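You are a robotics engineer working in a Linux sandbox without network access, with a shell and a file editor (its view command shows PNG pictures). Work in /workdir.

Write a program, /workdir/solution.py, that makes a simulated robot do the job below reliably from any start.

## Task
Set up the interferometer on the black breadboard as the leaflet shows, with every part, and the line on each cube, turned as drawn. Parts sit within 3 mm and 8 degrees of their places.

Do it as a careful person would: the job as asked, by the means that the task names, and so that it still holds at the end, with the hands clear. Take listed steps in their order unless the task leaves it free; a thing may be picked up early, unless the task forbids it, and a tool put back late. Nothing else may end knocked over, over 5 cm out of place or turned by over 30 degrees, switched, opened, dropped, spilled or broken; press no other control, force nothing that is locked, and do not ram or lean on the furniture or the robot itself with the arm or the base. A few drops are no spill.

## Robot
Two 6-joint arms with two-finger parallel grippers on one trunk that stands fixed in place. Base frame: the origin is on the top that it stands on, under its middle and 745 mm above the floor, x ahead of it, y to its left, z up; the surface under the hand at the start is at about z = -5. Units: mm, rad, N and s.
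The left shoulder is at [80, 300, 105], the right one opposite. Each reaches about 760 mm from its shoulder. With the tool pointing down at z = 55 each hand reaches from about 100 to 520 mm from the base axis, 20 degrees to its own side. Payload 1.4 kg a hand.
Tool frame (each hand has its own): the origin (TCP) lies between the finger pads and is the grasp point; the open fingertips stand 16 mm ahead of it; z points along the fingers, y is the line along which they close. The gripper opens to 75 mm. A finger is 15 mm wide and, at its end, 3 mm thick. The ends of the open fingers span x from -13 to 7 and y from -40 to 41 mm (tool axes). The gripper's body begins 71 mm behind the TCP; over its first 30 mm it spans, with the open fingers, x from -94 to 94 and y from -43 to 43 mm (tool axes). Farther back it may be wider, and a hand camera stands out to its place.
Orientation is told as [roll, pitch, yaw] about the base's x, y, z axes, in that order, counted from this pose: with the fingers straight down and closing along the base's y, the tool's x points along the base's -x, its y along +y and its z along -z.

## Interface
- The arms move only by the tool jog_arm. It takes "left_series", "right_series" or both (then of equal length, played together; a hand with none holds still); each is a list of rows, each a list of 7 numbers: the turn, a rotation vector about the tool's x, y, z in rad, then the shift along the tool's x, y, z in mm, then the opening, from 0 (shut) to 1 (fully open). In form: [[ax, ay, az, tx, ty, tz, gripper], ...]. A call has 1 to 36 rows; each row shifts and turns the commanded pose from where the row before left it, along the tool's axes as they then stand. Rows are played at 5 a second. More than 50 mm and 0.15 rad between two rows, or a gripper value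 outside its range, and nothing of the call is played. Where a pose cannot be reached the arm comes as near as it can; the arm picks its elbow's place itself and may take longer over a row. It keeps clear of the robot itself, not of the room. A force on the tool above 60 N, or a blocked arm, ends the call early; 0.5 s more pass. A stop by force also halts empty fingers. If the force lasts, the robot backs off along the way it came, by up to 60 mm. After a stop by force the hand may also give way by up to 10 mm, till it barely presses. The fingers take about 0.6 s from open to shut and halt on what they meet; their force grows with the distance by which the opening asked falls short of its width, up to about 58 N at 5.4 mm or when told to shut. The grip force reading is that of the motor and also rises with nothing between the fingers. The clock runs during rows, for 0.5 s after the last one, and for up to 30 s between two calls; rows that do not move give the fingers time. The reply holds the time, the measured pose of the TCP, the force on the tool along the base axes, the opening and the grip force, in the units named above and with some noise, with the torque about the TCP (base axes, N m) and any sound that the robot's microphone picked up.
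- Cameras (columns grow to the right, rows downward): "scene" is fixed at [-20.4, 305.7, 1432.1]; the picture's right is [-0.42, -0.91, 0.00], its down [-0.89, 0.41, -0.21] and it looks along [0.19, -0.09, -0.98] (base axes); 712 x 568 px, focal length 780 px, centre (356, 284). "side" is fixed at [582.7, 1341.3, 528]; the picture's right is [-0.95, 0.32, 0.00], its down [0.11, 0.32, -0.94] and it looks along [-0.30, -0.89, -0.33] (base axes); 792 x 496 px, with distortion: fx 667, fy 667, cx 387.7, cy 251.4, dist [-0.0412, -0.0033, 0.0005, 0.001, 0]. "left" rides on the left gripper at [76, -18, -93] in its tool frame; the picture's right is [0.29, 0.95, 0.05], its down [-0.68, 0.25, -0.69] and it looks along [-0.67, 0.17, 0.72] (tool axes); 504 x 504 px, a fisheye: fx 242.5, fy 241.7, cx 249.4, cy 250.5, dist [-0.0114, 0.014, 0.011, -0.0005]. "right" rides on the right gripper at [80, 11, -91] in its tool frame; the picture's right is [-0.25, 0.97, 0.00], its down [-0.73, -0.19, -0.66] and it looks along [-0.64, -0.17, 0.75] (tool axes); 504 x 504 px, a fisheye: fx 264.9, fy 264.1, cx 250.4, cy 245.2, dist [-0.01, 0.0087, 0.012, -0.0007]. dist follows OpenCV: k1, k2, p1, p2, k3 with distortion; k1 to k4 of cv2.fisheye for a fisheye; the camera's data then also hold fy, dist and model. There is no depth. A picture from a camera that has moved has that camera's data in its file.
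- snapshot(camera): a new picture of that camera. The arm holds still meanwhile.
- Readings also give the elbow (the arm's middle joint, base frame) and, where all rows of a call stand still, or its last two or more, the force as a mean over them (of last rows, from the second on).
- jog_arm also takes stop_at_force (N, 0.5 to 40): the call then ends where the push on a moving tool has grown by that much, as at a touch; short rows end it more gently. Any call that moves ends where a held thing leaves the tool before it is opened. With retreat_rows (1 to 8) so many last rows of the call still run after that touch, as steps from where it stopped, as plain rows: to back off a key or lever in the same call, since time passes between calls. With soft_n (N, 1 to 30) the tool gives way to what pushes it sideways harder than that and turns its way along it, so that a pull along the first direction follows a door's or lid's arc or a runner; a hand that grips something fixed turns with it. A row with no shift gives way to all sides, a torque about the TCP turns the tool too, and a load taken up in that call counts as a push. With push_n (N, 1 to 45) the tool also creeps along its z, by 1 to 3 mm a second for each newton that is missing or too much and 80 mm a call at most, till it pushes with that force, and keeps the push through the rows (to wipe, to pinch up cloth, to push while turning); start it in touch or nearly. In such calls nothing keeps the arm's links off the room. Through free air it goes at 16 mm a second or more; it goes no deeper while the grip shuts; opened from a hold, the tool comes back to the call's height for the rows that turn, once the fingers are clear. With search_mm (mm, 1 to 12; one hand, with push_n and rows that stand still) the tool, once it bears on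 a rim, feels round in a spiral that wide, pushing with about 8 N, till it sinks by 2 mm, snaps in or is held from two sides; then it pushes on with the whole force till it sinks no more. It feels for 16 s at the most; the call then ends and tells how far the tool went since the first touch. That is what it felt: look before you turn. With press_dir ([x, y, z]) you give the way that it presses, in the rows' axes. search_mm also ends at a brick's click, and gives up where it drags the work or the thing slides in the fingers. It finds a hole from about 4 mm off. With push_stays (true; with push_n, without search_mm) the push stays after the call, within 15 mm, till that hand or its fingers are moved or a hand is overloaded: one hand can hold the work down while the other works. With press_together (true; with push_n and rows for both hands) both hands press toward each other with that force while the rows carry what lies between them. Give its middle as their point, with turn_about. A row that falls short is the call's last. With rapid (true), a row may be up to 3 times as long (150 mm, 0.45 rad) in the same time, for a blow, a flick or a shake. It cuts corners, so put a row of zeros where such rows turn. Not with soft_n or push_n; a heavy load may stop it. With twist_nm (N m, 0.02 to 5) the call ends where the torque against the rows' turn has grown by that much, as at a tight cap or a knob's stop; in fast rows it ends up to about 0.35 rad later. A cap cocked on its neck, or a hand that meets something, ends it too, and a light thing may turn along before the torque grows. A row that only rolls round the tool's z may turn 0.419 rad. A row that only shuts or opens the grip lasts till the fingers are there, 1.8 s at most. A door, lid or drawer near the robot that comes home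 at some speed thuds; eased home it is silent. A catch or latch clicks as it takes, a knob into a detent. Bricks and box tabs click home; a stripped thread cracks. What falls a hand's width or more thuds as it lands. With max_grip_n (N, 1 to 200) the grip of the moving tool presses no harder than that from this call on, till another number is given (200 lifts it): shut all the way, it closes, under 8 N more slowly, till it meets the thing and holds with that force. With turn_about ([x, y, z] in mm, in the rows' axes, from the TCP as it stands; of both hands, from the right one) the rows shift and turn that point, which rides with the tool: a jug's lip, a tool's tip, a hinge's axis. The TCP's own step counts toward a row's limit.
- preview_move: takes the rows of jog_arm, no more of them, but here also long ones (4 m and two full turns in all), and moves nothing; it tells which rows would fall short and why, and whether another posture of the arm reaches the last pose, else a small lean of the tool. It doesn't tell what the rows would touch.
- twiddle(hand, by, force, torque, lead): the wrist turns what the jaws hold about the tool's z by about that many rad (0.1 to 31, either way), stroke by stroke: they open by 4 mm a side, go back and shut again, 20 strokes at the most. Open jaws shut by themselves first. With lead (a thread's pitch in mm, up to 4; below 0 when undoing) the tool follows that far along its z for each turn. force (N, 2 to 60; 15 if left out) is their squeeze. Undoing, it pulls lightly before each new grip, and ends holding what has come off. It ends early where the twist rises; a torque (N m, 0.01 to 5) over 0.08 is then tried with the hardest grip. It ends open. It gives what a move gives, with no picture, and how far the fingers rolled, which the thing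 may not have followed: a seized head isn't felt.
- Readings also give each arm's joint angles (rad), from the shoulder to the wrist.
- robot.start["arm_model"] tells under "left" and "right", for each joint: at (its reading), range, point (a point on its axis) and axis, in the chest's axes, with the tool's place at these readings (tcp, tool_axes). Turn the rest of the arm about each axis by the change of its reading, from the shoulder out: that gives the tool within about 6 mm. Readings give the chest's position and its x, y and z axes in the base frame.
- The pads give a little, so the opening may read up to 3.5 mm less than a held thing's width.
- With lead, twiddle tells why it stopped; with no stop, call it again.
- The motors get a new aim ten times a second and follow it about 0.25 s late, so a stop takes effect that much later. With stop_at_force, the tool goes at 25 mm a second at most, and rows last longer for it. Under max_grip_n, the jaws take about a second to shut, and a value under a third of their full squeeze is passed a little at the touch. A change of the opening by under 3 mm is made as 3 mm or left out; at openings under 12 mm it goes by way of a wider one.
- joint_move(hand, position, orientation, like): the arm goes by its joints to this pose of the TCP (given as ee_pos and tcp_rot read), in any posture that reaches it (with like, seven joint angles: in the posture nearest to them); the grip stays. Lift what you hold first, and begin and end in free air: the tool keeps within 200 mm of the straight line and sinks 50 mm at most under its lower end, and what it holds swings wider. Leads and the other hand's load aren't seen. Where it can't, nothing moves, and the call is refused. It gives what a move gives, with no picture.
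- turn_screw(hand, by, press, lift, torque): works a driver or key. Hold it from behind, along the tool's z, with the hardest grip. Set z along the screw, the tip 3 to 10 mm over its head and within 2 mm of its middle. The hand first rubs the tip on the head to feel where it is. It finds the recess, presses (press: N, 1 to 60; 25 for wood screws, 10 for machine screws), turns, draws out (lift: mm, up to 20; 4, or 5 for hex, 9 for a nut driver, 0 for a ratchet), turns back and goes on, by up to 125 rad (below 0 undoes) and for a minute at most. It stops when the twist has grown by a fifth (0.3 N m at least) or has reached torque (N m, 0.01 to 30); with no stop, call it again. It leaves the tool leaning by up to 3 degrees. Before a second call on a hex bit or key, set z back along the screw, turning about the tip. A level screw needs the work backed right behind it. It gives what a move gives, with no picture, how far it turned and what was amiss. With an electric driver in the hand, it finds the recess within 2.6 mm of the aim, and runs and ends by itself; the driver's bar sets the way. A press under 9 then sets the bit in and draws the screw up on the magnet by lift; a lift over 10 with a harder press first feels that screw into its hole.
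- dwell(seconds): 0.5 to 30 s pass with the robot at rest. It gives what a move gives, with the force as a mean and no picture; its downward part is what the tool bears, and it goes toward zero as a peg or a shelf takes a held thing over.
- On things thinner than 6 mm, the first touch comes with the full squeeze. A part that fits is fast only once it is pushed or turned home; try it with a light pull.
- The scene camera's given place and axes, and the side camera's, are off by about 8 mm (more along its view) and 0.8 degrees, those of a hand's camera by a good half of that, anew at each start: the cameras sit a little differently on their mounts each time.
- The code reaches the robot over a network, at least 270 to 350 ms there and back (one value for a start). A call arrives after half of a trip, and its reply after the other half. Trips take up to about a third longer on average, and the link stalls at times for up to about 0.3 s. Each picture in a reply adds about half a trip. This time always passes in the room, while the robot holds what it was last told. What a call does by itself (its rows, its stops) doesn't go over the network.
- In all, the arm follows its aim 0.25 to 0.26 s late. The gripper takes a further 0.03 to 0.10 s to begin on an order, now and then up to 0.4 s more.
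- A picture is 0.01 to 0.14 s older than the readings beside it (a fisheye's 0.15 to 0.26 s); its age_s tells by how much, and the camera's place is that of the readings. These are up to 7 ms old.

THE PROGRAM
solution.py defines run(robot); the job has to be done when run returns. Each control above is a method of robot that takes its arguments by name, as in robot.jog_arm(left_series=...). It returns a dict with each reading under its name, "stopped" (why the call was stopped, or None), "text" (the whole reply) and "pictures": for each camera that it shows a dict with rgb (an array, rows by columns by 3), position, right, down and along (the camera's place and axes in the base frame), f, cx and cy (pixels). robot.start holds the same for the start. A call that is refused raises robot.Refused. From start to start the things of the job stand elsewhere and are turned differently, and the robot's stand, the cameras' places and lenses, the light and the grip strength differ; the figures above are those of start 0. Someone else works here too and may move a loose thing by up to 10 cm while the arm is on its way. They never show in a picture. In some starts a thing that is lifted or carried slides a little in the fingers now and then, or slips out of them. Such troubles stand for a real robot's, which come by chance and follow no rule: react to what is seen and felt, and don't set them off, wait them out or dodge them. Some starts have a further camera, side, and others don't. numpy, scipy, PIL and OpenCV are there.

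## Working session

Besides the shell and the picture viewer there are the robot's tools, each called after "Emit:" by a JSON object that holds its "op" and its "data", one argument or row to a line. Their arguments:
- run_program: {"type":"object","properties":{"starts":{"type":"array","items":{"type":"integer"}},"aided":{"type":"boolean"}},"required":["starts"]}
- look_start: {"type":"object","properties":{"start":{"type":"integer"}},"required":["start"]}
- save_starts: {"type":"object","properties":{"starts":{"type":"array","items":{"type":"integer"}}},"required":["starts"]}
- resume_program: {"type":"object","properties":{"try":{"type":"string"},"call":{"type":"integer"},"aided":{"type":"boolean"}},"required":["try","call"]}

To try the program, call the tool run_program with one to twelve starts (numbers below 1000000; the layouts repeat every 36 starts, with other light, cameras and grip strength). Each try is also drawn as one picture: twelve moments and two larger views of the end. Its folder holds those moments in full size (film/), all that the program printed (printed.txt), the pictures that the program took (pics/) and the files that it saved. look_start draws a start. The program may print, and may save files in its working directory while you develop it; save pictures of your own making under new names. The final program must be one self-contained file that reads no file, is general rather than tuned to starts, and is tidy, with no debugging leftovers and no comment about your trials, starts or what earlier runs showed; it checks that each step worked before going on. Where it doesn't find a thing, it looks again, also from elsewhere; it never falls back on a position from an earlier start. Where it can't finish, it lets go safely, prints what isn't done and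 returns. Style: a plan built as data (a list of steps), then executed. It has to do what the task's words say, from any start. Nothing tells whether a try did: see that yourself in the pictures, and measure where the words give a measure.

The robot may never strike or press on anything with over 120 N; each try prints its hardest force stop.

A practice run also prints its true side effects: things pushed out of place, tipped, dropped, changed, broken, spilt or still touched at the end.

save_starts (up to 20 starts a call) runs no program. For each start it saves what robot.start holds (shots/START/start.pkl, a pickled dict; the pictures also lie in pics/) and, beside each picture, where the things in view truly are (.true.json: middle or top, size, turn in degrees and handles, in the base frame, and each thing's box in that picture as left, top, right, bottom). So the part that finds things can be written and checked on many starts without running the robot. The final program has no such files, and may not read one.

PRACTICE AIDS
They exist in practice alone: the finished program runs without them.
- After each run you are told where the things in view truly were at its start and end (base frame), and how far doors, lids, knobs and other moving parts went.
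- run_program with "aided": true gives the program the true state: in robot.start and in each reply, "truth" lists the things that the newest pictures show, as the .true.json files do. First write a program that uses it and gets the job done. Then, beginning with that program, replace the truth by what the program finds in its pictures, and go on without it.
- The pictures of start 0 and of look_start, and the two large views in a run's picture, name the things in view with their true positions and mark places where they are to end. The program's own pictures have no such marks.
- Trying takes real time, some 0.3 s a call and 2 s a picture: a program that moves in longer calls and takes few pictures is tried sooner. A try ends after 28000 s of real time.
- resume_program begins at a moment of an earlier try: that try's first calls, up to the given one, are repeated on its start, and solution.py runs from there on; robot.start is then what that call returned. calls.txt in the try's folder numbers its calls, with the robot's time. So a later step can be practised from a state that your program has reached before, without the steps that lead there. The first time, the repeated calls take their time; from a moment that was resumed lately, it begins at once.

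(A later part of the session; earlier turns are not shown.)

```bash
cd /workdir && cp -r src src_034 && cp solution.py final_035.py && sed -n 1,520p solution.py
```

```text
"""Set up the two path interferometer on the breadboard, as its leaflet shows.

The arms and cameras are calibrated on the breadboard's grid of holes. The parts are found
by fitting their shapes to the pictures. Then each step of PLAN carries one part to its seat.
Units: mm, rad, N. Poses are 4 x 4 matrices in the base frame unless said otherwise.
"""
import copy
import itertools
from collections import Counter, namedtuple
from functools import cached_property, lru_cache

import cv2
import numpy as np
from numpy.linalg import inv, norm
from scipy import ndimage
from scipy.optimize import least_squares
from scipy.spatial import ConvexHull, KDTree
from scipy.spatial.transform import Rotation

# ---------------------------------------------------------------- geometry

DEG = np.pi / 180
EX, EY, EZ = np.eye(3)


def pose(turn=(0, 0, 0), at=(0, 0, 0)):
    """Pose, or array of poses, from rotation vectors and positions."""
    turn, at = np.broadcast_arrays(np.asarray(turn, float), np.asarray(at, float))
    T = np.zeros(turn.shape[:-1] + (4, 4))
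    R = Rotation.from_rotvec(turn.reshape(-1, 3).copy()).as_matrix()
    T[..., :3, :3] = R.reshape(turn.shape[:-1] + (3, 3))
    T[..., :3, 3] = at
    T[..., 3, 3] = 1
    return T


def spin(axis, angle):
    return pose(np.multiply.outer(angle, axis))


def shift(x=0, y=0, z=0):
    return pose(at=np.stack(np.broadcast_arrays(x, y, z), -1))


def upright(at, yaw):
    return pose(np.multiply.outer(yaw, EZ), at)


def turn_of(T):
    R = T[..., :3, :3]
    return Rotation.from_matrix(R.reshape(-1, 3, 3)).as_rotvec().reshape(R.shape[:-1])


def nudge(x):
    return pose(x[..., :3], x[..., 3:])


def nudge_of(T):
    return np.concatenate([turn_of(T), T[..., :3, 3]], -1)


def yaw_of(T):
    return np.arctan2(T[..., 1, 0], T[..., 0, 0])


def lean_of(T):
    return np.arccos(np.clip(T[..., 2, 2], -1, 1))


def apply(T, points):
    """Points (n x 3, or a single one) moved by one pose or by each of an array of poses."""
    points = np.asarray(points, float)
    if points.ndim == 1:
        return T[..., :3, :3] @ points + T[..., :3, 3]
    return points @ np.swapaxes(T[..., :3, :3], -1, -2) + T[..., None, :3, 3]


def about(point, T):
    """The motion T, made about a point instead of the origin."""
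    return pose(at=point) @ T @ pose(at=-np.asarray(point, float))


def unit(v):
    return v / (norm(v, axis=-1, keepdims=True) + 1e-12)


def wrap(angle, period=2 * np.pi):
    return (angle + period / 2) % period - period / 2


def grid(*ranges):
    """All combinations of the given values, one to a row."""
    return np.stack(np.meshgrid(*ranges, indexing="ij"), -1).reshape(-1, len(ranges)).astype(float)


# ---------------------------------------------------------------- shapes

def spaced(low, high, gap):
    count = max(1, int(round((high - low) / gap)))
    return low + (np.arange(count) + 0.5) * (high - low) / count


class Solid:
    """A box or, with round=True, a cylinder about its own z; it is a cavity if paint is None."""

    def __init__(self, T, half, paint, round=False, detail=1):
        self.T, self.half, self.paint, self.round, self.detail = T, np.array(half, float), paint, round, detail

    def distance(self, points):
        p = np.abs((points - self.T[:3, 3]) @ self.T[:3, :3])
        x, y, z = p[..., 0] - self.half[0], p[..., 1] - self.half[1], p[..., 2] - self.half[2]
        if self.round:
            x, y = np.hypot(p[..., 0], p[..., 1]) - self.half[0], -np.inf
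        outside = np.sqrt(np.maximum(x, 0) ** 2 + np.maximum(y, 0) ** 2 + np.maximum(z, 0) ** 2)
        return outside + np.minimum(np.maximum(np.maximum(x, y), z), 0)

    def placed(self, pieces):
        points = np.vstack([p for p, _ in pieces])
        directions = np.vstack([np.broadcast_to(d, p.shape) for p, d in pieces])
        return apply(self.T, points), directions @ self.T[:3, :3].T

    def ring(self, gap):
        angle = spaced(0, 2 * np.pi, min(gap / self.half[0], 0.8))
        return np.c_[np.cos(angle), np.sin(angle), 0 * angle]

    def edges(self, gap):
        """Points on the sharp edges, with the edges' directions."""
        ends = [[-h, h] if h > 0.4 else [0] for h in self.half]
        if self.round:
            ring = self.ring(gap / self.detail)
            return self.placed([(ring * self.half[0] + z * EZ, np.cross(EZ, ring)) for z in ends[2]])
        return self.placed([(grid(*ends[:i], spaced(-h, h, gap), *ends[i + 1:]), np.eye(3)[i])
                            for i, h in enumerate(self.half) if h > 1.6])

    def outline(self, eye, gap):
        """The same for a cylinder's two sides, as seen from the eye."""
        towards = apply(inv(self.T), eye)
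        spread = np.arccos(min(1, self.half[0] / (norm(towards[:2]) + 1e-9)))
        along = np.outer(spaced(-self.half[2], self.half[2], gap), EZ)
        angles = np.arctan2(towards[1], towards[0]) + np.array([-spread, spread])
        return self.placed([(along + apply(spin(EZ, a), EX * self.half[0]), EZ) for a in angles])

    def faces(self, gap):
        """Points on the faces, with their outward normals."""
        spans = [spaced(-h, h, gap) for h in self.half]
        flats = [(grid(*spans[:i], [side * h], *spans[i + 1:]), side * np.eye(3)[i])
                 for i, h in enumerate(self.half) for side in (-1, 1)]
        if not self.round:
            return self.placed(flats)
        ring = self.ring(gap)
        return self.placed([(p[norm(p[:, :2], axis=1) < self.half[0] - 1], n) for p, n in flats[4:]]
                           + [(ring * self.half[0] + z * EZ, ring) for z in spans[2]])


def box(x, y, z, paint, turn=(0, 0, 0)):
    """Each extent is a (low, high) pair or, if it is centred, a length."""
    spans = np.array([s if np.ndim(s) else (-s / 2, s / 2) for s in (x, y, z)], float)
    return Solid(pose(turn) @ pose(at=spans.mean(1)), np.ptp(spans, axis=1) / 2, paint)


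def barrel(x, radius, paint, y=0, z=70):
    half = [radius, radius, np.ptp(x) / 2]
    return Solid(pose(EY * np.pi / 2, [np.mean(x), y, z]), half, paint, round=True)


def pillar(z, radius, paint, detail=1):
    return Solid(shift(z=np.mean(z)), [radius, radius, np.ptp(z) / 2], paint, round=True, detail=detail)


class Shape:
    """A thing made of solids, with sample points on its edges and faces."""

    def __init__(self, *solids, gap=3.5):
        self.solids, self.gap = solids, gap
        points, along = (np.vstack(c) for c in zip(*[s.edges(gap) for s in solids]))
        keep = np.abs(self.distance(points)) < 0.2
        self.edge_points, self.edge_along = points[keep], along[keep]
        faces = [(*s.faces(1.2 * gap), s.paint) for s in solids if s.paint]
        points = np.vstack([p for p, _, _ in faces])
        normals = np.vstack([n for _, n, _ in faces])
        paints = np.concatenate([[paint] * len(p) for p, _, paint in faces])
        keep = (self.distance(points + 0.3 * normals) > 0.2) & (self.distance(points - 0.1 * normals) < 0)
        self.skin, self.normals, self.paints = points[keep], normals[keep], paints[keep]
        self.outlines = [s.edges(6)[0] for s in solids if s.paint]
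        self.low, self.high = self.edge_points.min(0), self.edge_points.max(0)
        self.middle = (self.low + self.high) / 2
        self.radius = norm(self.high - self.low) / 2

    def distance(self, points):
        """Signed distance from the surface; a cavity cuts the solids listed before it."""
        d = np.inf
        for solid in self.solids:
            d = np.minimum(d, solid.distance(points)) if solid.paint else np.maximum(d, -solid.distance(points))
        return d

    @cached_property
    def lying_poses(self):
        """The poses in which the shape lies firmly on level ground, about the origin."""
        points, weight, poses = np.vstack(self.outlines), self.skin.mean(0), []
        for *normal, _ in sorted(ConvexHull(points - weight).equations, key=lambda plane: -plane[3]):
            T = pose(Rotation.align_vectors(-EZ, normal)[0].as_rotvec()) @ pose(at=-weight)
            corners = apply(T, points)
            height = -corners[:, 2].min()
            support = cv2.convexHull(np.float32(corners[corners[:, 2] < 2 - height, :2]))
            stable = cv2.pointPolygonTest(support, (0, 0), True) > 0.45 * height
            if stable and all(P[2, :3] @ normal > -0.9 for P in poses):
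                poses.append(shift(z=height) @ T)
        return np.array(poses)

    @cached_property
    def tipping_poses(self):
        """Poses, partly upside down, from which it tips onto its side."""
        turns = spin(EZ, np.arange(4) * np.pi / 2) @ pose(at=-self.middle)
        return [shift(z=-apply(T, self.edge_points)[:, 2].min()) @ T for T in spin(EY, 120 * DEG) @ turns]

    def hides(self, points, eye):
        """Which points on or near the shape it hides from the eye."""
        steps = np.geomspace(1.2, 2 * self.radius, 16)
        return self.distance(points[:, None] + unit(eye - points)[:, None] * steps[:, None]).min(1) < -0.12

    @lru_cache(maxsize=6000)
    def seen_from(self, *eye):
        """Visible edge points, their directions, and the visible face points by their paint."""
        eye = np.array(eye)
        sides = [s.outline(eye, self.gap) for s in self.solids if s.round and s.paint]
        points = np.vstack([self.edge_points] + [p for p, _ in sides])
        along = np.vstack([self.edge_along] + [a for _, a in sides])
        edge = ~self.hides(points, eye) & (np.abs(np.sum(unit(eye - points) * along, 1)) < 0.95)
        face = np.sum(unit(eye - self.skin) * self.normals, 1) > 0.3
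        face[face] = ~self.hides(self.skin[face], eye)
        return points[edge], along[edge], {paint: self.skin[face & (self.paints == paint)]
                                           for paint in np.unique(self.paints[face])}


# The kit at nominal size. Each part's origin is under its foot and its x is its optical axis.
POST_RADIUS = 6.0


def post(top):
    return pillar((0, top), POST_RADIUS, "steel", detail=3)


def cube(body, top):
    return Shape(box(24.9, 24.9, (0, 25.3), body), box(24.6, 24.6, (25.3, 25.5), top),
                 box(29.5, 3.2, (25.5, 25.7), "ink", EZ * 45 * DEG), gap=2.8)


SHAPES = {
    "laser": Shape(post(52), box(21.1, 25.2, (51.4, 84.6), "black"), barrel((-26.5, 20.5), 8.4, "red"),
                   barrel((20.5, 28.5), 6, "brass"), box((-8, 5), 4, (84.6, 85), "yellow")),
    "lens": Shape(post(53), barrel((-5, 5), 17.6, "blue"), barrel((-5, 5), 11.7, None)),
    "mirror": Shape(post(53), box((-5.6, 2.5), 35, (52.5, 87.5), "black"),
                    box((4.7, 9.1), 34.8, (52.6, 87.4), "black"), barrel((9.1, 11.1), 12.6, "steel"),
                    barrel((-16.5, -5.6), 4.5, "brass", 11, 81), barrel((-16.5, -5.6), 4.5, "brass", -11, 59)),
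    "trap": Shape(post(58), barrel((-14.6, 10.7), 14, "black"), barrel((10.7, 17), 14.3, "yellow"),
                  barrel((9, 17), 7.8, None)),
    "platform": Shape(post(52), box(34.4, 34.4, (51.2, 57.3), "alloy"),
                      box(34.4, 34.4, (57.3, 63), "alloy"), box(27, 27, (57.3, 63), None)),
    "plate holder": Shape(post(47), box(14.6, 44.6, (46.2, 50), "green"),
                          box(14.6, 44.6, (50, 60.9), "green"), box(7, 37.2, (50, 60.9), None)),
    "screen": Shape(post(45), box(12, 21.4, (44.4, 51.4), "black"), box(4, 47.8, (50.4, 93.7), "card")),
    "cube": cube("glass", "white"),
    "plate": Shape(box(5.8, 35.4, (0, 45.8), "orange"), barrel((-2.9, 2.9), 9.5, None, z=20)),
}

# A way to grip a part: along which of its axes, how wide it is there, where, and how unwelcome that is.
Pinch = namedtuple("Pinch", "axis width centre price")
# A patch of paint that gives a part away: its centre and radius, and how near it comes to the part's axis.
Mark = namedtuple("Mark", "paint centre radius reach")
# A kind of part; it looks the same after a turn by its period.
Kind = namedtuple("Kind", "name shape period count mark pinches")
CORNER_TO_KNOB = unit(np.array([-25.6, 32.9, 0]))
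KINDS = {name: Kind(name, SHAPES[name], period * DEG, count, Mark(*mark), [Pinch(*pinch) for pinch in pinches])
         for name, period, count, mark, *pinches in [
    ("laser", 360, 1, ("red", (-5, 0, 70), 20, 18), (EY, 26, (0, 0, 70), 0), (EX, 56, (1, 0, 70), 4)),
    ("lens", 180, 1, ("blue", (0, 0, 70), 17, 14), (EX, 10, (0, 0, 76), 0), (EY, 36, (0, 0, 70), 4)),
    ("mirror", 360, 2, ("black", (0, 0, 71), 17, 9), (EY, 36, (1, 0, 72), 0), (EX, 28, (-2.7, 4, 76), 14),
     (CORNER_TO_KNOB, 42, (-3.7, -1, 76), 18)),
    ("trap", 360, 1, ("yellow", (14, 0, 70), 13, 17), (EX, 32, (1, 0, 70), 0), (EY, 28, (0, 0, 70), 4)),
    ("platform", 90, 2, ("alloy", (0, 0, 58), 17, 8), (EY, 35, (0, 0, 57), 0), (EX, 35, (0, 0, 57), 0)),
    ("plate holder", 180, 1, ("green", (0, 0, 54), 17, 6), (EX, 15, (0, 0, 54), 0), (EY, 45, (0, 0, 54), 1)),
    ("screen", 180, 1, ("card", (0, 0, 73), 20, 5), (EX, 4, (0, 0, 72), 0), (EY, 48, (0, 0, 72), 14)),
    ("cube", 180, 2, ("alloy", (0, 0, 25), 10, 5), (EY, 25, (0, 0, 18), 0), (EX, 25, (0, 0, 18), 0)),
    ("plate", 180, 1, ("orange", (0, 0, 24), 19, 11), (EX, 6, (0, 0, 37), 0), (EY, 36, (0, 0, 35), 2)),
]}
# A cube that has fallen over doesn't show a bright top, only the tinge of its glass.
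FALLEN_CUBE = KINDS["cube"]._replace(shape=cube("tinge", "shade"), mark=Mark("tinge", (0, 0, 12.7), 12, 5))


# ---------------------------------------------------------------- kinematics

# The arm with all angles zero: upper arm upright, forearm and tool straight ahead.
SHOULDER, UPPER_ARM, FOREARM, WRIST = 20, 264, (245, 60), 74
WRIST_TO_TCP = np.array([44, 0, 166.2])
JOINT_AXES = np.array([EZ, EY, EY, EY, EZ, EX])
JOINT_POINTS = np.cumsum([[0, 0, 0], [SHOULDER, 0, 0], [0, 0, UPPER_ARM],
                          [FOREARM[0], 0, FOREARM[1]], [WRIST, 0, 0], [0, 0, 0]], axis=0)
TOOL_AT_ZERO = pose(EY * np.pi / 2, JOINT_POINTS[-1]) @ pose(at=WRIST_TO_TCP)
JOINT_LOW = np.array([-2.58, -0.85, -1.535, -1.535, -1.535, -2.059])
JOINT_HIGH = np.array([2.58, 2.059, 1.483, 1.535, 1.535, 2.059])
POINT_DOWN = spin(EY, np.pi)

# How far friction makes each joint trail its command, and its gear play.
DRAG = np.array([0.28, 0.66, 0.52, 0.53, 0.56, 0.38]) * DEG
PLAY = np.array([0.14, 0.04, 0.02, 0.03, 0.09, 0.04]) * DEG
# A joint that has less far to go is left where it is.
LEAST_TURN = np.array([0.03, 0.15, 0.15, 0.15, 0.15, 0.15]) * DEG
# How far each joint gives for one N m.
GIVE = np.array([0, 0.06, 0.12, 0.06, 0.38, 0]) * DEG
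# Covariance of a calibrated hand camera's pose, and of the scene camera's given pose.
ARM_NOISE = np.diag([0.09 * DEG] * 3 + [0.35] * 3) ** 2
SCENE_NOISE = np.diag([0.6 * DEG] * 3 + [7, 7, 14]) ** 2


def forward(q):
    """Tool pose in the frame of the arm's own foot."""
    T = np.eye(4)
    for i, (axis, point) in enumerate(zip(JOINT_AXES, JOINT_POINTS)):
        step = spin(axis, q[..., i])
        step[..., :3, 3] = point - step[..., :3, :3] @ point
        T = T @ step
    return T @ TOOL_AT_ZERO


def backward(T):
    """Joint angles for tool poses in the frame of the arm's foot; NaN beyond its reach."""
    wrist = apply(T, -WRIST_TO_TCP)
    swing = np.arctan2(wrist[..., 1], wrist[..., 0])
    R = spin(EZ, -swing) @ T
    yaw = np.arcsin(np.clip(R[..., 1, 2], -1, 1))
    pitch = np.arctan2(-R[..., 2, 2], R[..., 0, 2])
    out = norm(wrist[..., :2], axis=-1) - SHOULDER - WRIST * np.cos(pitch)
    up = wrist[..., 2] + WRIST * np.sin(pitch)
    a, b, c = UPPER_ARM, np.hypot(*FOREARM), np.hypot(out, up)
    with np.errstate(invalid="ignore"):
        shoulder = np.arctan2(out, up) - np.arccos((a * a + c * c - b * b) / (2 * a * c))
        elbow = np.arcsin((a * a + b * b - c * c) / (2 * a * b)) + np.arctan2(*FOREARM[::-1])
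    R = spin(EZ, -yaw) @ spin(EY, -pitch) @ R
    roll = np.arctan2(R[..., 2, 1], R[..., 1, 1])
    return np.stack([swing, shoulder, elbow, pitch - shoulder - elbow, yaw, roll], -1)


def joint_room(q):
    """Angle left to a joint limit, a stretched elbow or a wrist over the foot; negative if out of reach."""
    forearm = q[..., 1] + q[..., 2]
    out = (SHOULDER + UPPER_ARM * np.sin(q[..., 1]) + FOREARM[0] * np.cos(forearm) + FOREARM[1] * np.sin(forearm)
           + WRIST * np.cos(forearm + q[..., 3]))
    limits = np.minimum(q - JOINT_LOW, JOINT_HIGH - q).min(-1)
    return np.nan_to_num(np.min([limits, (q[..., 2] + 1.15) / 2, (out - 80) / 300], 0), nan=-1.0)


def sag(q):
    """How far each joint gives, unseen by its motor, under the weight of the links beyond it."""
    pitch, yaw = q[..., 1:4].sum(-1), q[..., 4]
    at_wrist = np.cos(pitch) * (1.1 + 0.95 * np.cos(yaw))
    at_elbow = at_wrist + 5.25 * np.cos(q[..., 1] + q[..., 2] - 0.24)
    at_shoulder = at_elbow + 8.5 * np.sin(q[..., 1])
    sideways = -0.96 * np.sin(pitch) * np.sin(yaw)
    return np.stack([0 * yaw, at_shoulder, at_elbow, at_wrist, sideways, 0 * yaw], -1) * GIVE


class ArmModel:
    """Where tool and hand camera truly are for given joint angles."""

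    # Spread of each error: foot tilt, foot shift, joint zeros, camera turn and camera shift.
    SPREAD = np.r_[np.array([0.4, 1.2]) * DEG, [0.7] * 3, np.array([1.2, 0.7, 1.2, 2.5, 2, 2.5]) * DEG,
                   [0.35 * DEG] * 3, [3.5, 3.5, 6]]

    def __init__(self, foot, mount):
        self.foot = np.asarray(foot, float)
        self.given_mount = mount
        self.set_errors(np.zeros(len(self.SPREAD)))

    def set_errors(self, errors):
        self.errors = errors
        self.base = pose([*errors[:2], 0], self.foot + errors[2:5])
        self.zeros = errors[5:11]
        self.mount = self.given_mount @ nudge(errors[11:])

    def tool(self, q):
        return self.base @ forward(q + self.zeros + sag(q))

    def angles(self, T):
        q = backward(inv(self.base) @ T) - self.zeros
        return q - sag(q - sag(q))


# Sections through a finger, in the tool frame: z, lowest and highest x, thickness.
FINGER = np.array([(15.5, -4, 7, 3), (0, -18, 9.5, 7), (-20, -38, 12.5, 12), (-32, -56, 14, 17),
                   (-52, -100, 17, 25), (-68, -100, 18, 25)])
FULL_OPENING = 75.5


def hand_hulls(opening):
    """Corners of convex pieces that together cover the fingers and the gripper's body."""
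    hulls = [grid((-94, 13), (-45, 45), (-85, -66)), grid((-75, -13), (-31, 31), (-150, -85))]
    for side in (-1, 1):
        sections = [grid((back, front), side * (opening / 2 + np.array([0, thick])), [z])
                    for z, back, front, thick in FINGER]
        hulls += [np.vstack(pair) for pair in zip(sections, sections[1:])]
    return hulls


def finger_points(opening):
    """Points on the inner faces of the fingers' ends."""
    return np.vstack([grid(np.linspace(*(np.interp(-z, -FINGER[:, 0], FINGER[:, i]) for i in (1, 2)), 9),
                           (-opening / 2, opening / 2), [z]) for z in np.arange(15.5, -40, -4)])


def hand_points(opening, mount):
    """Points that outline the fingers, the gripper's body and the camera on its mount."""
    points = [grid(np.linspace(-94, 13, 7), np.linspace(-45, 45, 6), [-67]),
              apply(mount, grid((-22, 0, 22), (-22, 0, 22), (-34, -12, 10))),
              np.linspace((13, 0, -100), mount[:3, 3], 5)]
    for z in (15.5, 10, 5, 0, -6, -13, -20, -25, -30, -35, -39, -44, -48, -52):
        back, front, thick = (np.interp(-z, -FINGER[:, 0], column) for column in FINGER.T[1:])
        outer = opening / 2 + thick
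        points += [grid((back, front), (-outer, outer), [z]), grid([back], (-opening / 2, opening / 2), [z])]
    return np.vstack(points)


def forearm_points(q):
    """Points under the forearm and the wrist's motor, in the frame of the arm's foot."""
    wrist = forward(q * [1, 1, 1, 1, 0, 0])
    forearm = forward(q * [1, 1, 1, 0, 0, 0])
    return np.concatenate([apply(wrist, grid((-142, -110), (-30, 30), (-134, -195))),
                           apply(forearm, grid([5], (-45, 45), (-240, -320, -400)))], -2)


# ---------------------------------------------------------------- pictures

def camera_pose(picture):
    axes = np.array([picture[key] for key in ("right", "down", "along")]).T
    return pose(Rotation.from_matrix(axes).as_rotvec(), picture["position"])


def sample(image, pixels, mode=cv2.INTER_LINEAR, border=cv2.BORDER_CONSTANT):
    """Image values at an array of pixel positions; zero outside."""
    flat = pixels.reshape(-1, 2)
    width = min(max(len(flat), 1), 4096)
    padded = np.zeros((max(1, -(-len(flat) // width)) * width, 2), np.float32)
    padded[:len(flat)] = flat
    values = cv2.remap(image, padded.reshape(-1, width, 2), None, mode, borderMode=border)
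    values = values.reshape(len(padded), -1)[:len(flat)]
    return values.reshape(pixels.shape[:-1] + image.shape[2:])


class Lens:
    """Maps points in a camera's own frame to pixels."""

    def __init__(self, picture):
        self.fisheye = picture.get("model") == "fisheye"
        self.focal = np.array([picture["f"], picture.get("fy", picture["f"])], np.float32)
        self.centre = np.array([picture["cx"], picture["cy"]], np.float32)
        self.dist = [float(k) for k in picture.get("dist", np.zeros(5))]
        self.shape = picture["rgb"].shape[:2]

    def project(self, points):
        x, y, z = np.moveaxis(points, -1, 0)
        k = self.dist
        if self.fisheye:
            r = np.sqrt(x * x + y * y) + 1e-9
            t = np.arctan2(r, z)
            t2 = t * t
            gain = t * (1 + t2 * (k[0] + t2 * (k[1] + t2 * (k[2] + t2 * k[3])))) / r
        else:
            z = np.maximum(z, 1e-3)
            r2 = np.minimum((x * x + y * y) / (z * z), 1)
            gain = (1 + r2 * (k[0] + r2 * (k[1] + r2 * k[4]))) / z
        gain = np.where(z > 1, gain, 1e3)
        return np.stack([x * gain, y * gain], -1) * self.focal + self.centre


def ramp(x, zero, one):
    return np.clip((x - zero) / (one - zero), 0, 1)


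class View:
    """A picture with the pose of its camera, and the edges and paints found in it."""

    TABLE = grid(range(120, 520, 20), range(-600, 800, 20), [0])

    def __init__(self, picture, T, covered=()):
        self.rgb = np.ascontiguousarray(picture["rgb"], np.uint8)
        self.lens = Lens(picture)
        self.T = T
        self.valid = np.ones(self.lens.shape, np.uint8)
        if self.lens.fisheye:
            labels = cv2.connectedComponents(np.uint8(cv2.blur(self.rgb, (5, 5)).max(2) < 9))[1]
            rim = np.isin(labels, [n for n in labels[[0, 0, -1, -1], [0, -1, 0, -1]] if n])
            self.valid[ndimage.binary_dilation(rim, iterations=7)] = 0
        for corners in covered:
            pixels = self.lens.project(corners)
            cv2.fillConvexPoly(self.valid, cv2.convexHull(np.int32(pixels.clip(-3e3, 3e3).round())), 0)
        self.valid = cv2.erode(self.valid, np.ones((3, 3)), borderValue=0)
        self.table_pixels = self.project(self.TABLE[self.shows(self.TABLE)])

    def at(self, T):
        """The same picture with another pose for its camera."""
        view = copy.copy(self)
        view.T = T
        return view

    def project(self, points):
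        return self.lens.project((points - self.T[:3, 3]) @ self.T[:3, :3])

    def shows(self, points):
        return sample(self.valid, self.project(points)) > 0.9

    @property
    def balanced(self):
        """The picture divided by the table's colour."""
        colours = sample(self.rgb, self.table_pixels)
        if len(colours) < 50:
            colours = self.rgb[self.valid > 0]
        light = colours.sum(1)
        low, high = np.percentile(light, [45, 80])
        return np.float32(self.rgb / (np.median(colours[(light >= low) & (light <= high)], 0) + 1))

    @lru_cache(maxsize=8)
```

Emit:
{"op": "run_program", "data": {
  "starts": [144,183,221,261]
}}

```text
start 144: the program ran to its end; ended at 1123 s after 549 calls; force stops 0; side effects: none; picture: runs/035_start144/film.png
truly, at the start (base frame, mm): diode laser middle [268.0, 536.0, 36.0], turned 94.0 degrees; expander lens middle [470.0, 130.0, 37.0], turned -161.0 degrees; cube platform middle [497.0, -151.0, 26.0], turned 132.0 degrees; cube platform middle [284.0, -136.0, 26.0], turned -161.0 degrees; steering mirror middle [167.0, 180.0, 37.0], turned 60.0 degrees; steering mirror middle [306.0, -189.0, 37.0], turned -80.0 degrees; phase plate holder middle [492.0, 46.0, 25.0], turned -45.0 degrees; fringe screen middle [388.0, 422.0, 44.0], turned 23.0 degrees; beam trap middle [453.0, 194.0, 36.0], turned 28.0 degrees; beam splitter cube middle [487.0, -21.0, 7.0], turned 43.0 degrees; beam splitter cube middle [78.0, -156.0, 7.0], turned -151.0 degrees; phase plate middle [474.0, 304.0, 22.0], turned -128.0 degrees; objective cell middle [400.0, -350.0, 4.0], turned -133.0 degrees; phase plate stand middle [474.0, 304.0, 3.0], turned 52.0 degrees; target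 cell middle [313.0, -263.0, 4.0], turned -77.0 degrees; post stand middle [388.0, 422.0, 9.0], turned -83.0 degrees
truly, at the end (base frame, mm): diode laser middle [262.0, 321.0, 52.0], turned -95.0 degrees; expander lens middle [257.0, 263.0, 53.0], turned 175.0 degrees; cube platform middle [253.0, 203.0, 42.0], turned -93.0 degrees; cube platform middle [327.0, 77.0, 42.0], turned 176.0 degrees; steering mirror middle [241.0, 82.0, 53.0], turned 130.0 degrees; steering mirror middle [338.0, 198.0, 53.0], turned -49.0 degrees; phase plate holder middle [331.0, 137.0, 41.0], turned -6.0 degrees; fringe screen middle [322.0, 18.0, 56.0], turned -4.0 degrees; beam trap middle [385.0, 73.0, 52.0], turned -94.0 degrees; beam splitter cube middle [327.0, 77.0, 78.0], turned 86.0 degrees; beam splitter cube middle [253.0, 203.0, 78.0], turned -94.0 degrees; phase plate middle [331.0, 137.0, 81.0], turned 174.0 degrees; cage rod middle [197.0, -411.0, 61.0], turned -113.0 degrees; cage rod middle [236.0, -428.0, 61.0], turned -113.0 degrees; cage plate middle [182.0, -708.0, 1.0], turned -91.0 degrees; cage base middle [245.0, -594.0, 7.0], turned -84.0 degrees
All parts are seated as drawn.

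start 183: the program ran to its end; ended at 1130 s after 570 calls; force stops 0; side effects: none; picture: runs/035_start183/film.png
truly, at the start (base frame, mm): diode laser middle [419.0, -4.0, 41.0], turned 111.0 degrees; expander lens middle [181.0, -510.0, 42.0], turned 35.0 degrees; cube platform middle [269.0, -483.0, 29.0], turned -146.0 degrees; cube platform middle [165.0, -52.0, 29.0], turned -162.0 degrees; steering mirror middle [480.0, -403.0, 42.0], turned -129.0 degrees; steering mirror middle [412.0, -147.0, 42.0], turned 120.0 degrees; phase plate holder middle [70.0, -68.0, 28.0], turned -158.0 degrees; fringe screen middle [308.0, 92.0, 50.0], turned -3.0 degrees; beam trap middle [383.0, 218.0, 40.0], turned 22.0 degrees; beam splitter cube middle [472.0, -323.0, 9.0], turned 15.0 degrees; beam splitter cube middle [342.0, -506.0, 9.0], turned -142.0 degrees; phase plate middle [452.0, -207.0, 25.0], turned -140.0 degrees; phase plate stand middle [452.0, -207.0, 4.0], turned 40.0 degrees; post stand middle [319.0, -414.0, 22.0], turned -87.0 degrees; post stand middle [309.0, 92.0, 11.0], turned -78.0 degrees; leaflet middle [635.0, -155.0, 132.0], turned -87.0 degrees
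truly, at the end (base frame, mm): diode laser middle [207.0, -11.0, 58.0], turned -88.0 degrees; expander lens middle [210.0, -77.0, 60.0], turned -177.0 degrees; cube platform middle [313.0, -270.0, 47.0], turned -88.0 degrees; cube platform middle [214.0, -143.0, 47.0], turned 93.0 degrees; steering mirror middle [308.0, -136.0, 60.0], turned -42.0 degrees; steering mirror middle [219.0, -276.0, 60.0], turned 138.0 degrees; phase plate holder middle [309.0, -203.0, 46.0], turned -176.0 degrees; fringe screen middle [316.0, -336.0, 63.0], turned 3.0 degrees; beam trap middle [377.0, -267.0, 58.0], turned -88.0 degrees; beam splitter cube middle [313.0, -271.0, 87.0], turned 92.0 degrees; beam splitter cube middle [214.0, -142.0, 87.0], turned -87.0 degrees; phase plate middle [309.0, -203.0, 91.0], turned -177.0 degrees; lamp puck middle [216.0, -689.0, 12.0], turned -118.0 degrees; cage rod middle [327.0, -786.0, 68.0], turned -89.0 degrees; post stand middle [319.0, -414.0, 22.0], turned -87.0 degrees
All parts are seated as drawn.

start 221: the program ran to its end; ended at 1620 s after 748 calls; force stops 0; side effects: none; picture: runs/035_start221/film.png
truly, at the start (base frame, mm): diode laser middle [505.0, 30.0, 39.0], turned 46.0 degrees; expander lens middle [97.0, -131.0, 40.0], turned -55.0 degrees; cube platform middle [493.0, 358.0, 28.0], turned -67.0 degrees; cube platform middle [484.0, -380.0, 28.0], turned -73.0 degrees; steering mirror middle [332.0, 262.0, 40.0], turned 150.0 degrees; steering mirror middle [228.0, -396.0, 40.0], turned 120.0 degrees; phase plate holder middle [148.0, 135.0, 27.0], turned 8.0 degrees; fringe screen middle [379.0, 191.0, 46.0], turned 48.0 degrees; beam trap middle [94.0, 115.0, 38.0], turned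 26.0 degrees; beam splitter cube middle [191.0, -143.0, 11.0], turned -175.0 degrees; beam splitter cube middle [478.0, -120.0, 11.0], turned 141.0 degrees; phase plate middle [537.0, -290.0, 25.0], turned 79.0 degrees; post stand middle [330.0, -285.0, 12.0], turned -129.0 degrees; post stand middle [379.0, 191.0, 12.0], turned -97.0 degrees; phase plate stand middle [537.0, -290.0, 7.0], turned -101.0 degrees; target cell middle [330.0, -488.0, 8.0], turned -82.0 degrees
truly, at the end (base frame, mm): diode laser middle [257.0, 118.0, 54.0], turned -91.0 degrees; expander lens middle [257.0, 61.0, 55.0], turned -180.0 degrees; cube platform middle [256.0, 4.0, 44.0], turned 180.0 degrees; cube platform middle [336.0, -113.0, 44.0], turned -88.0 degrees; steering mirror middle [339.0, 5.0, 55.0], turned -45.0 degrees; steering mirror middle [254.0, -114.0, 55.0], turned 135.0 degrees; phase plate holder middle [337.0, -55.0, 43.0], turned -1.0 degrees; fringe screen middle [336.0, -170.0, 58.0], turned 1.0 degrees; beam trap middle [393.0, -113.0, 54.0], turned -90.0 degrees; beam splitter cube middle [337.0, -113.0, 79.0], turned 92.0 degrees; beam splitter cube middle [257.0, 4.0, 79.0], turned -89.0 degrees; phase plate middle [337.0, -54.0, 82.0], turned -1.0 degrees; lamp puck middle [195.0, -559.0, 14.0], turned -37.0 degrees; cage rod middle [262.0, -615.0, 65.0], turned -116.0 degrees; cage rod middle [301.0, -634.0, 65.0], turned -116.0 degrees; cage rod middle [340.0, -653.0, 65.0], turned -116.0 degrees
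Setback: a part hasn't been found.
All parts are seated as drawn.

start 261: the program ran to its end; ended at 2052 s after 998 calls; force stops 0; side effects: none; picture: runs/035_start261/film.png
truly, at the start (base frame, mm): diode laser middle [398.0, 211.0, 31.0], turned -102.0 degrees; expander lens middle [418.0, 6.0, 33.0], turned 62.0 degrees; cube platform middle [347.0, -139.0, 21.0], turned -72.0 degrees; cube platform middle [591.0, -215.0, 21.0], turned 68.0 degrees; steering mirror middle [144.0, 16.0, 33.0], turned 32.0 degrees; steering mirror middle [371.0, 377.0, 33.0], turned -25.0 degrees; phase plate holder middle [177.0, 201.0, 20.0], turned 1.0 degrees; fringe screen middle [288.0, 294.0, 39.0], turned -136.0 degrees; beam trap middle [114.0, -108.0, 31.0], turned -94.0 degrees; beam splitter cube middle [382.0, -357.0, 3.0], turned 107.0 degrees; beam splitter cube middle [461.0, -103.0, 3.0], turned 123.0 degrees; phase plate middle [313.0, -291.0, 18.0], turned 99.0 degrees; phase plate stand middle [313.0, -291.0, -1.0], turned -81.0 degrees; post stand middle [288.0, 294.0, 5.0], turned -83.0 degrees; post stand middle [329.0, -206.0, 5.0], turned -86.0 degrees; target cell middle [343.0, -408.0, 0.0], turned -84.0 degrees
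truly, at the end (base frame, mm): diode laser middle [221.0, 179.0, 47.0], turned -86.0 degrees; expander lens middle [225.0, 120.0, 48.0], turned -179.0 degrees; cube platform middle [229.0, 62.0, 37.0], turned -85.0 degrees; cube platform middle [319.0, -50.0, 37.0], turned 94.0 degrees; steering mirror middle [313.0, 69.0, 48.0], turned -41.0 degrees; steering mirror middle [235.0, -58.0, 48.0], turned 139.0 degrees; phase plate holder middle [315.0, 9.0, 36.0], turned 3.0 degrees; fringe screen middle [323.0, -109.0, 51.0], turned -176.0 degrees; beam trap middle [376.0, -46.0, 47.0], turned -86.0 degrees; beam splitter cube middle [228.0, 61.0, 73.0], turned 95.0 degrees; beam splitter cube middle [319.0, -50.0, 73.0], turned 94.0 degrees; phase plate middle [315.0, 9.0, 76.0], turned 3.0 degrees; cage rod middle [294.0, -537.0, 60.0], turned -97.0 degrees; cage rod middle [339.0, -543.0, 60.0], turned -97.0 degrees; lamp puck middle [241.0, -427.0, 5.0], turned -99.0 degrees; cage rod middle [384.0, -549.0, 60.0], turned -97.0 degrees
Setback: the platform isn't where it was expected.
Setback: the platform isn't where it was expected.
Setback: the platform isn't where it was expected.
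Setback: the platform isn't where it was expected.
Setback: the right arm was stopped: stopped in row 8 (right hand): the held thing left the tool; the commanded pose is now the measured one.
All parts are seated as drawn.
```

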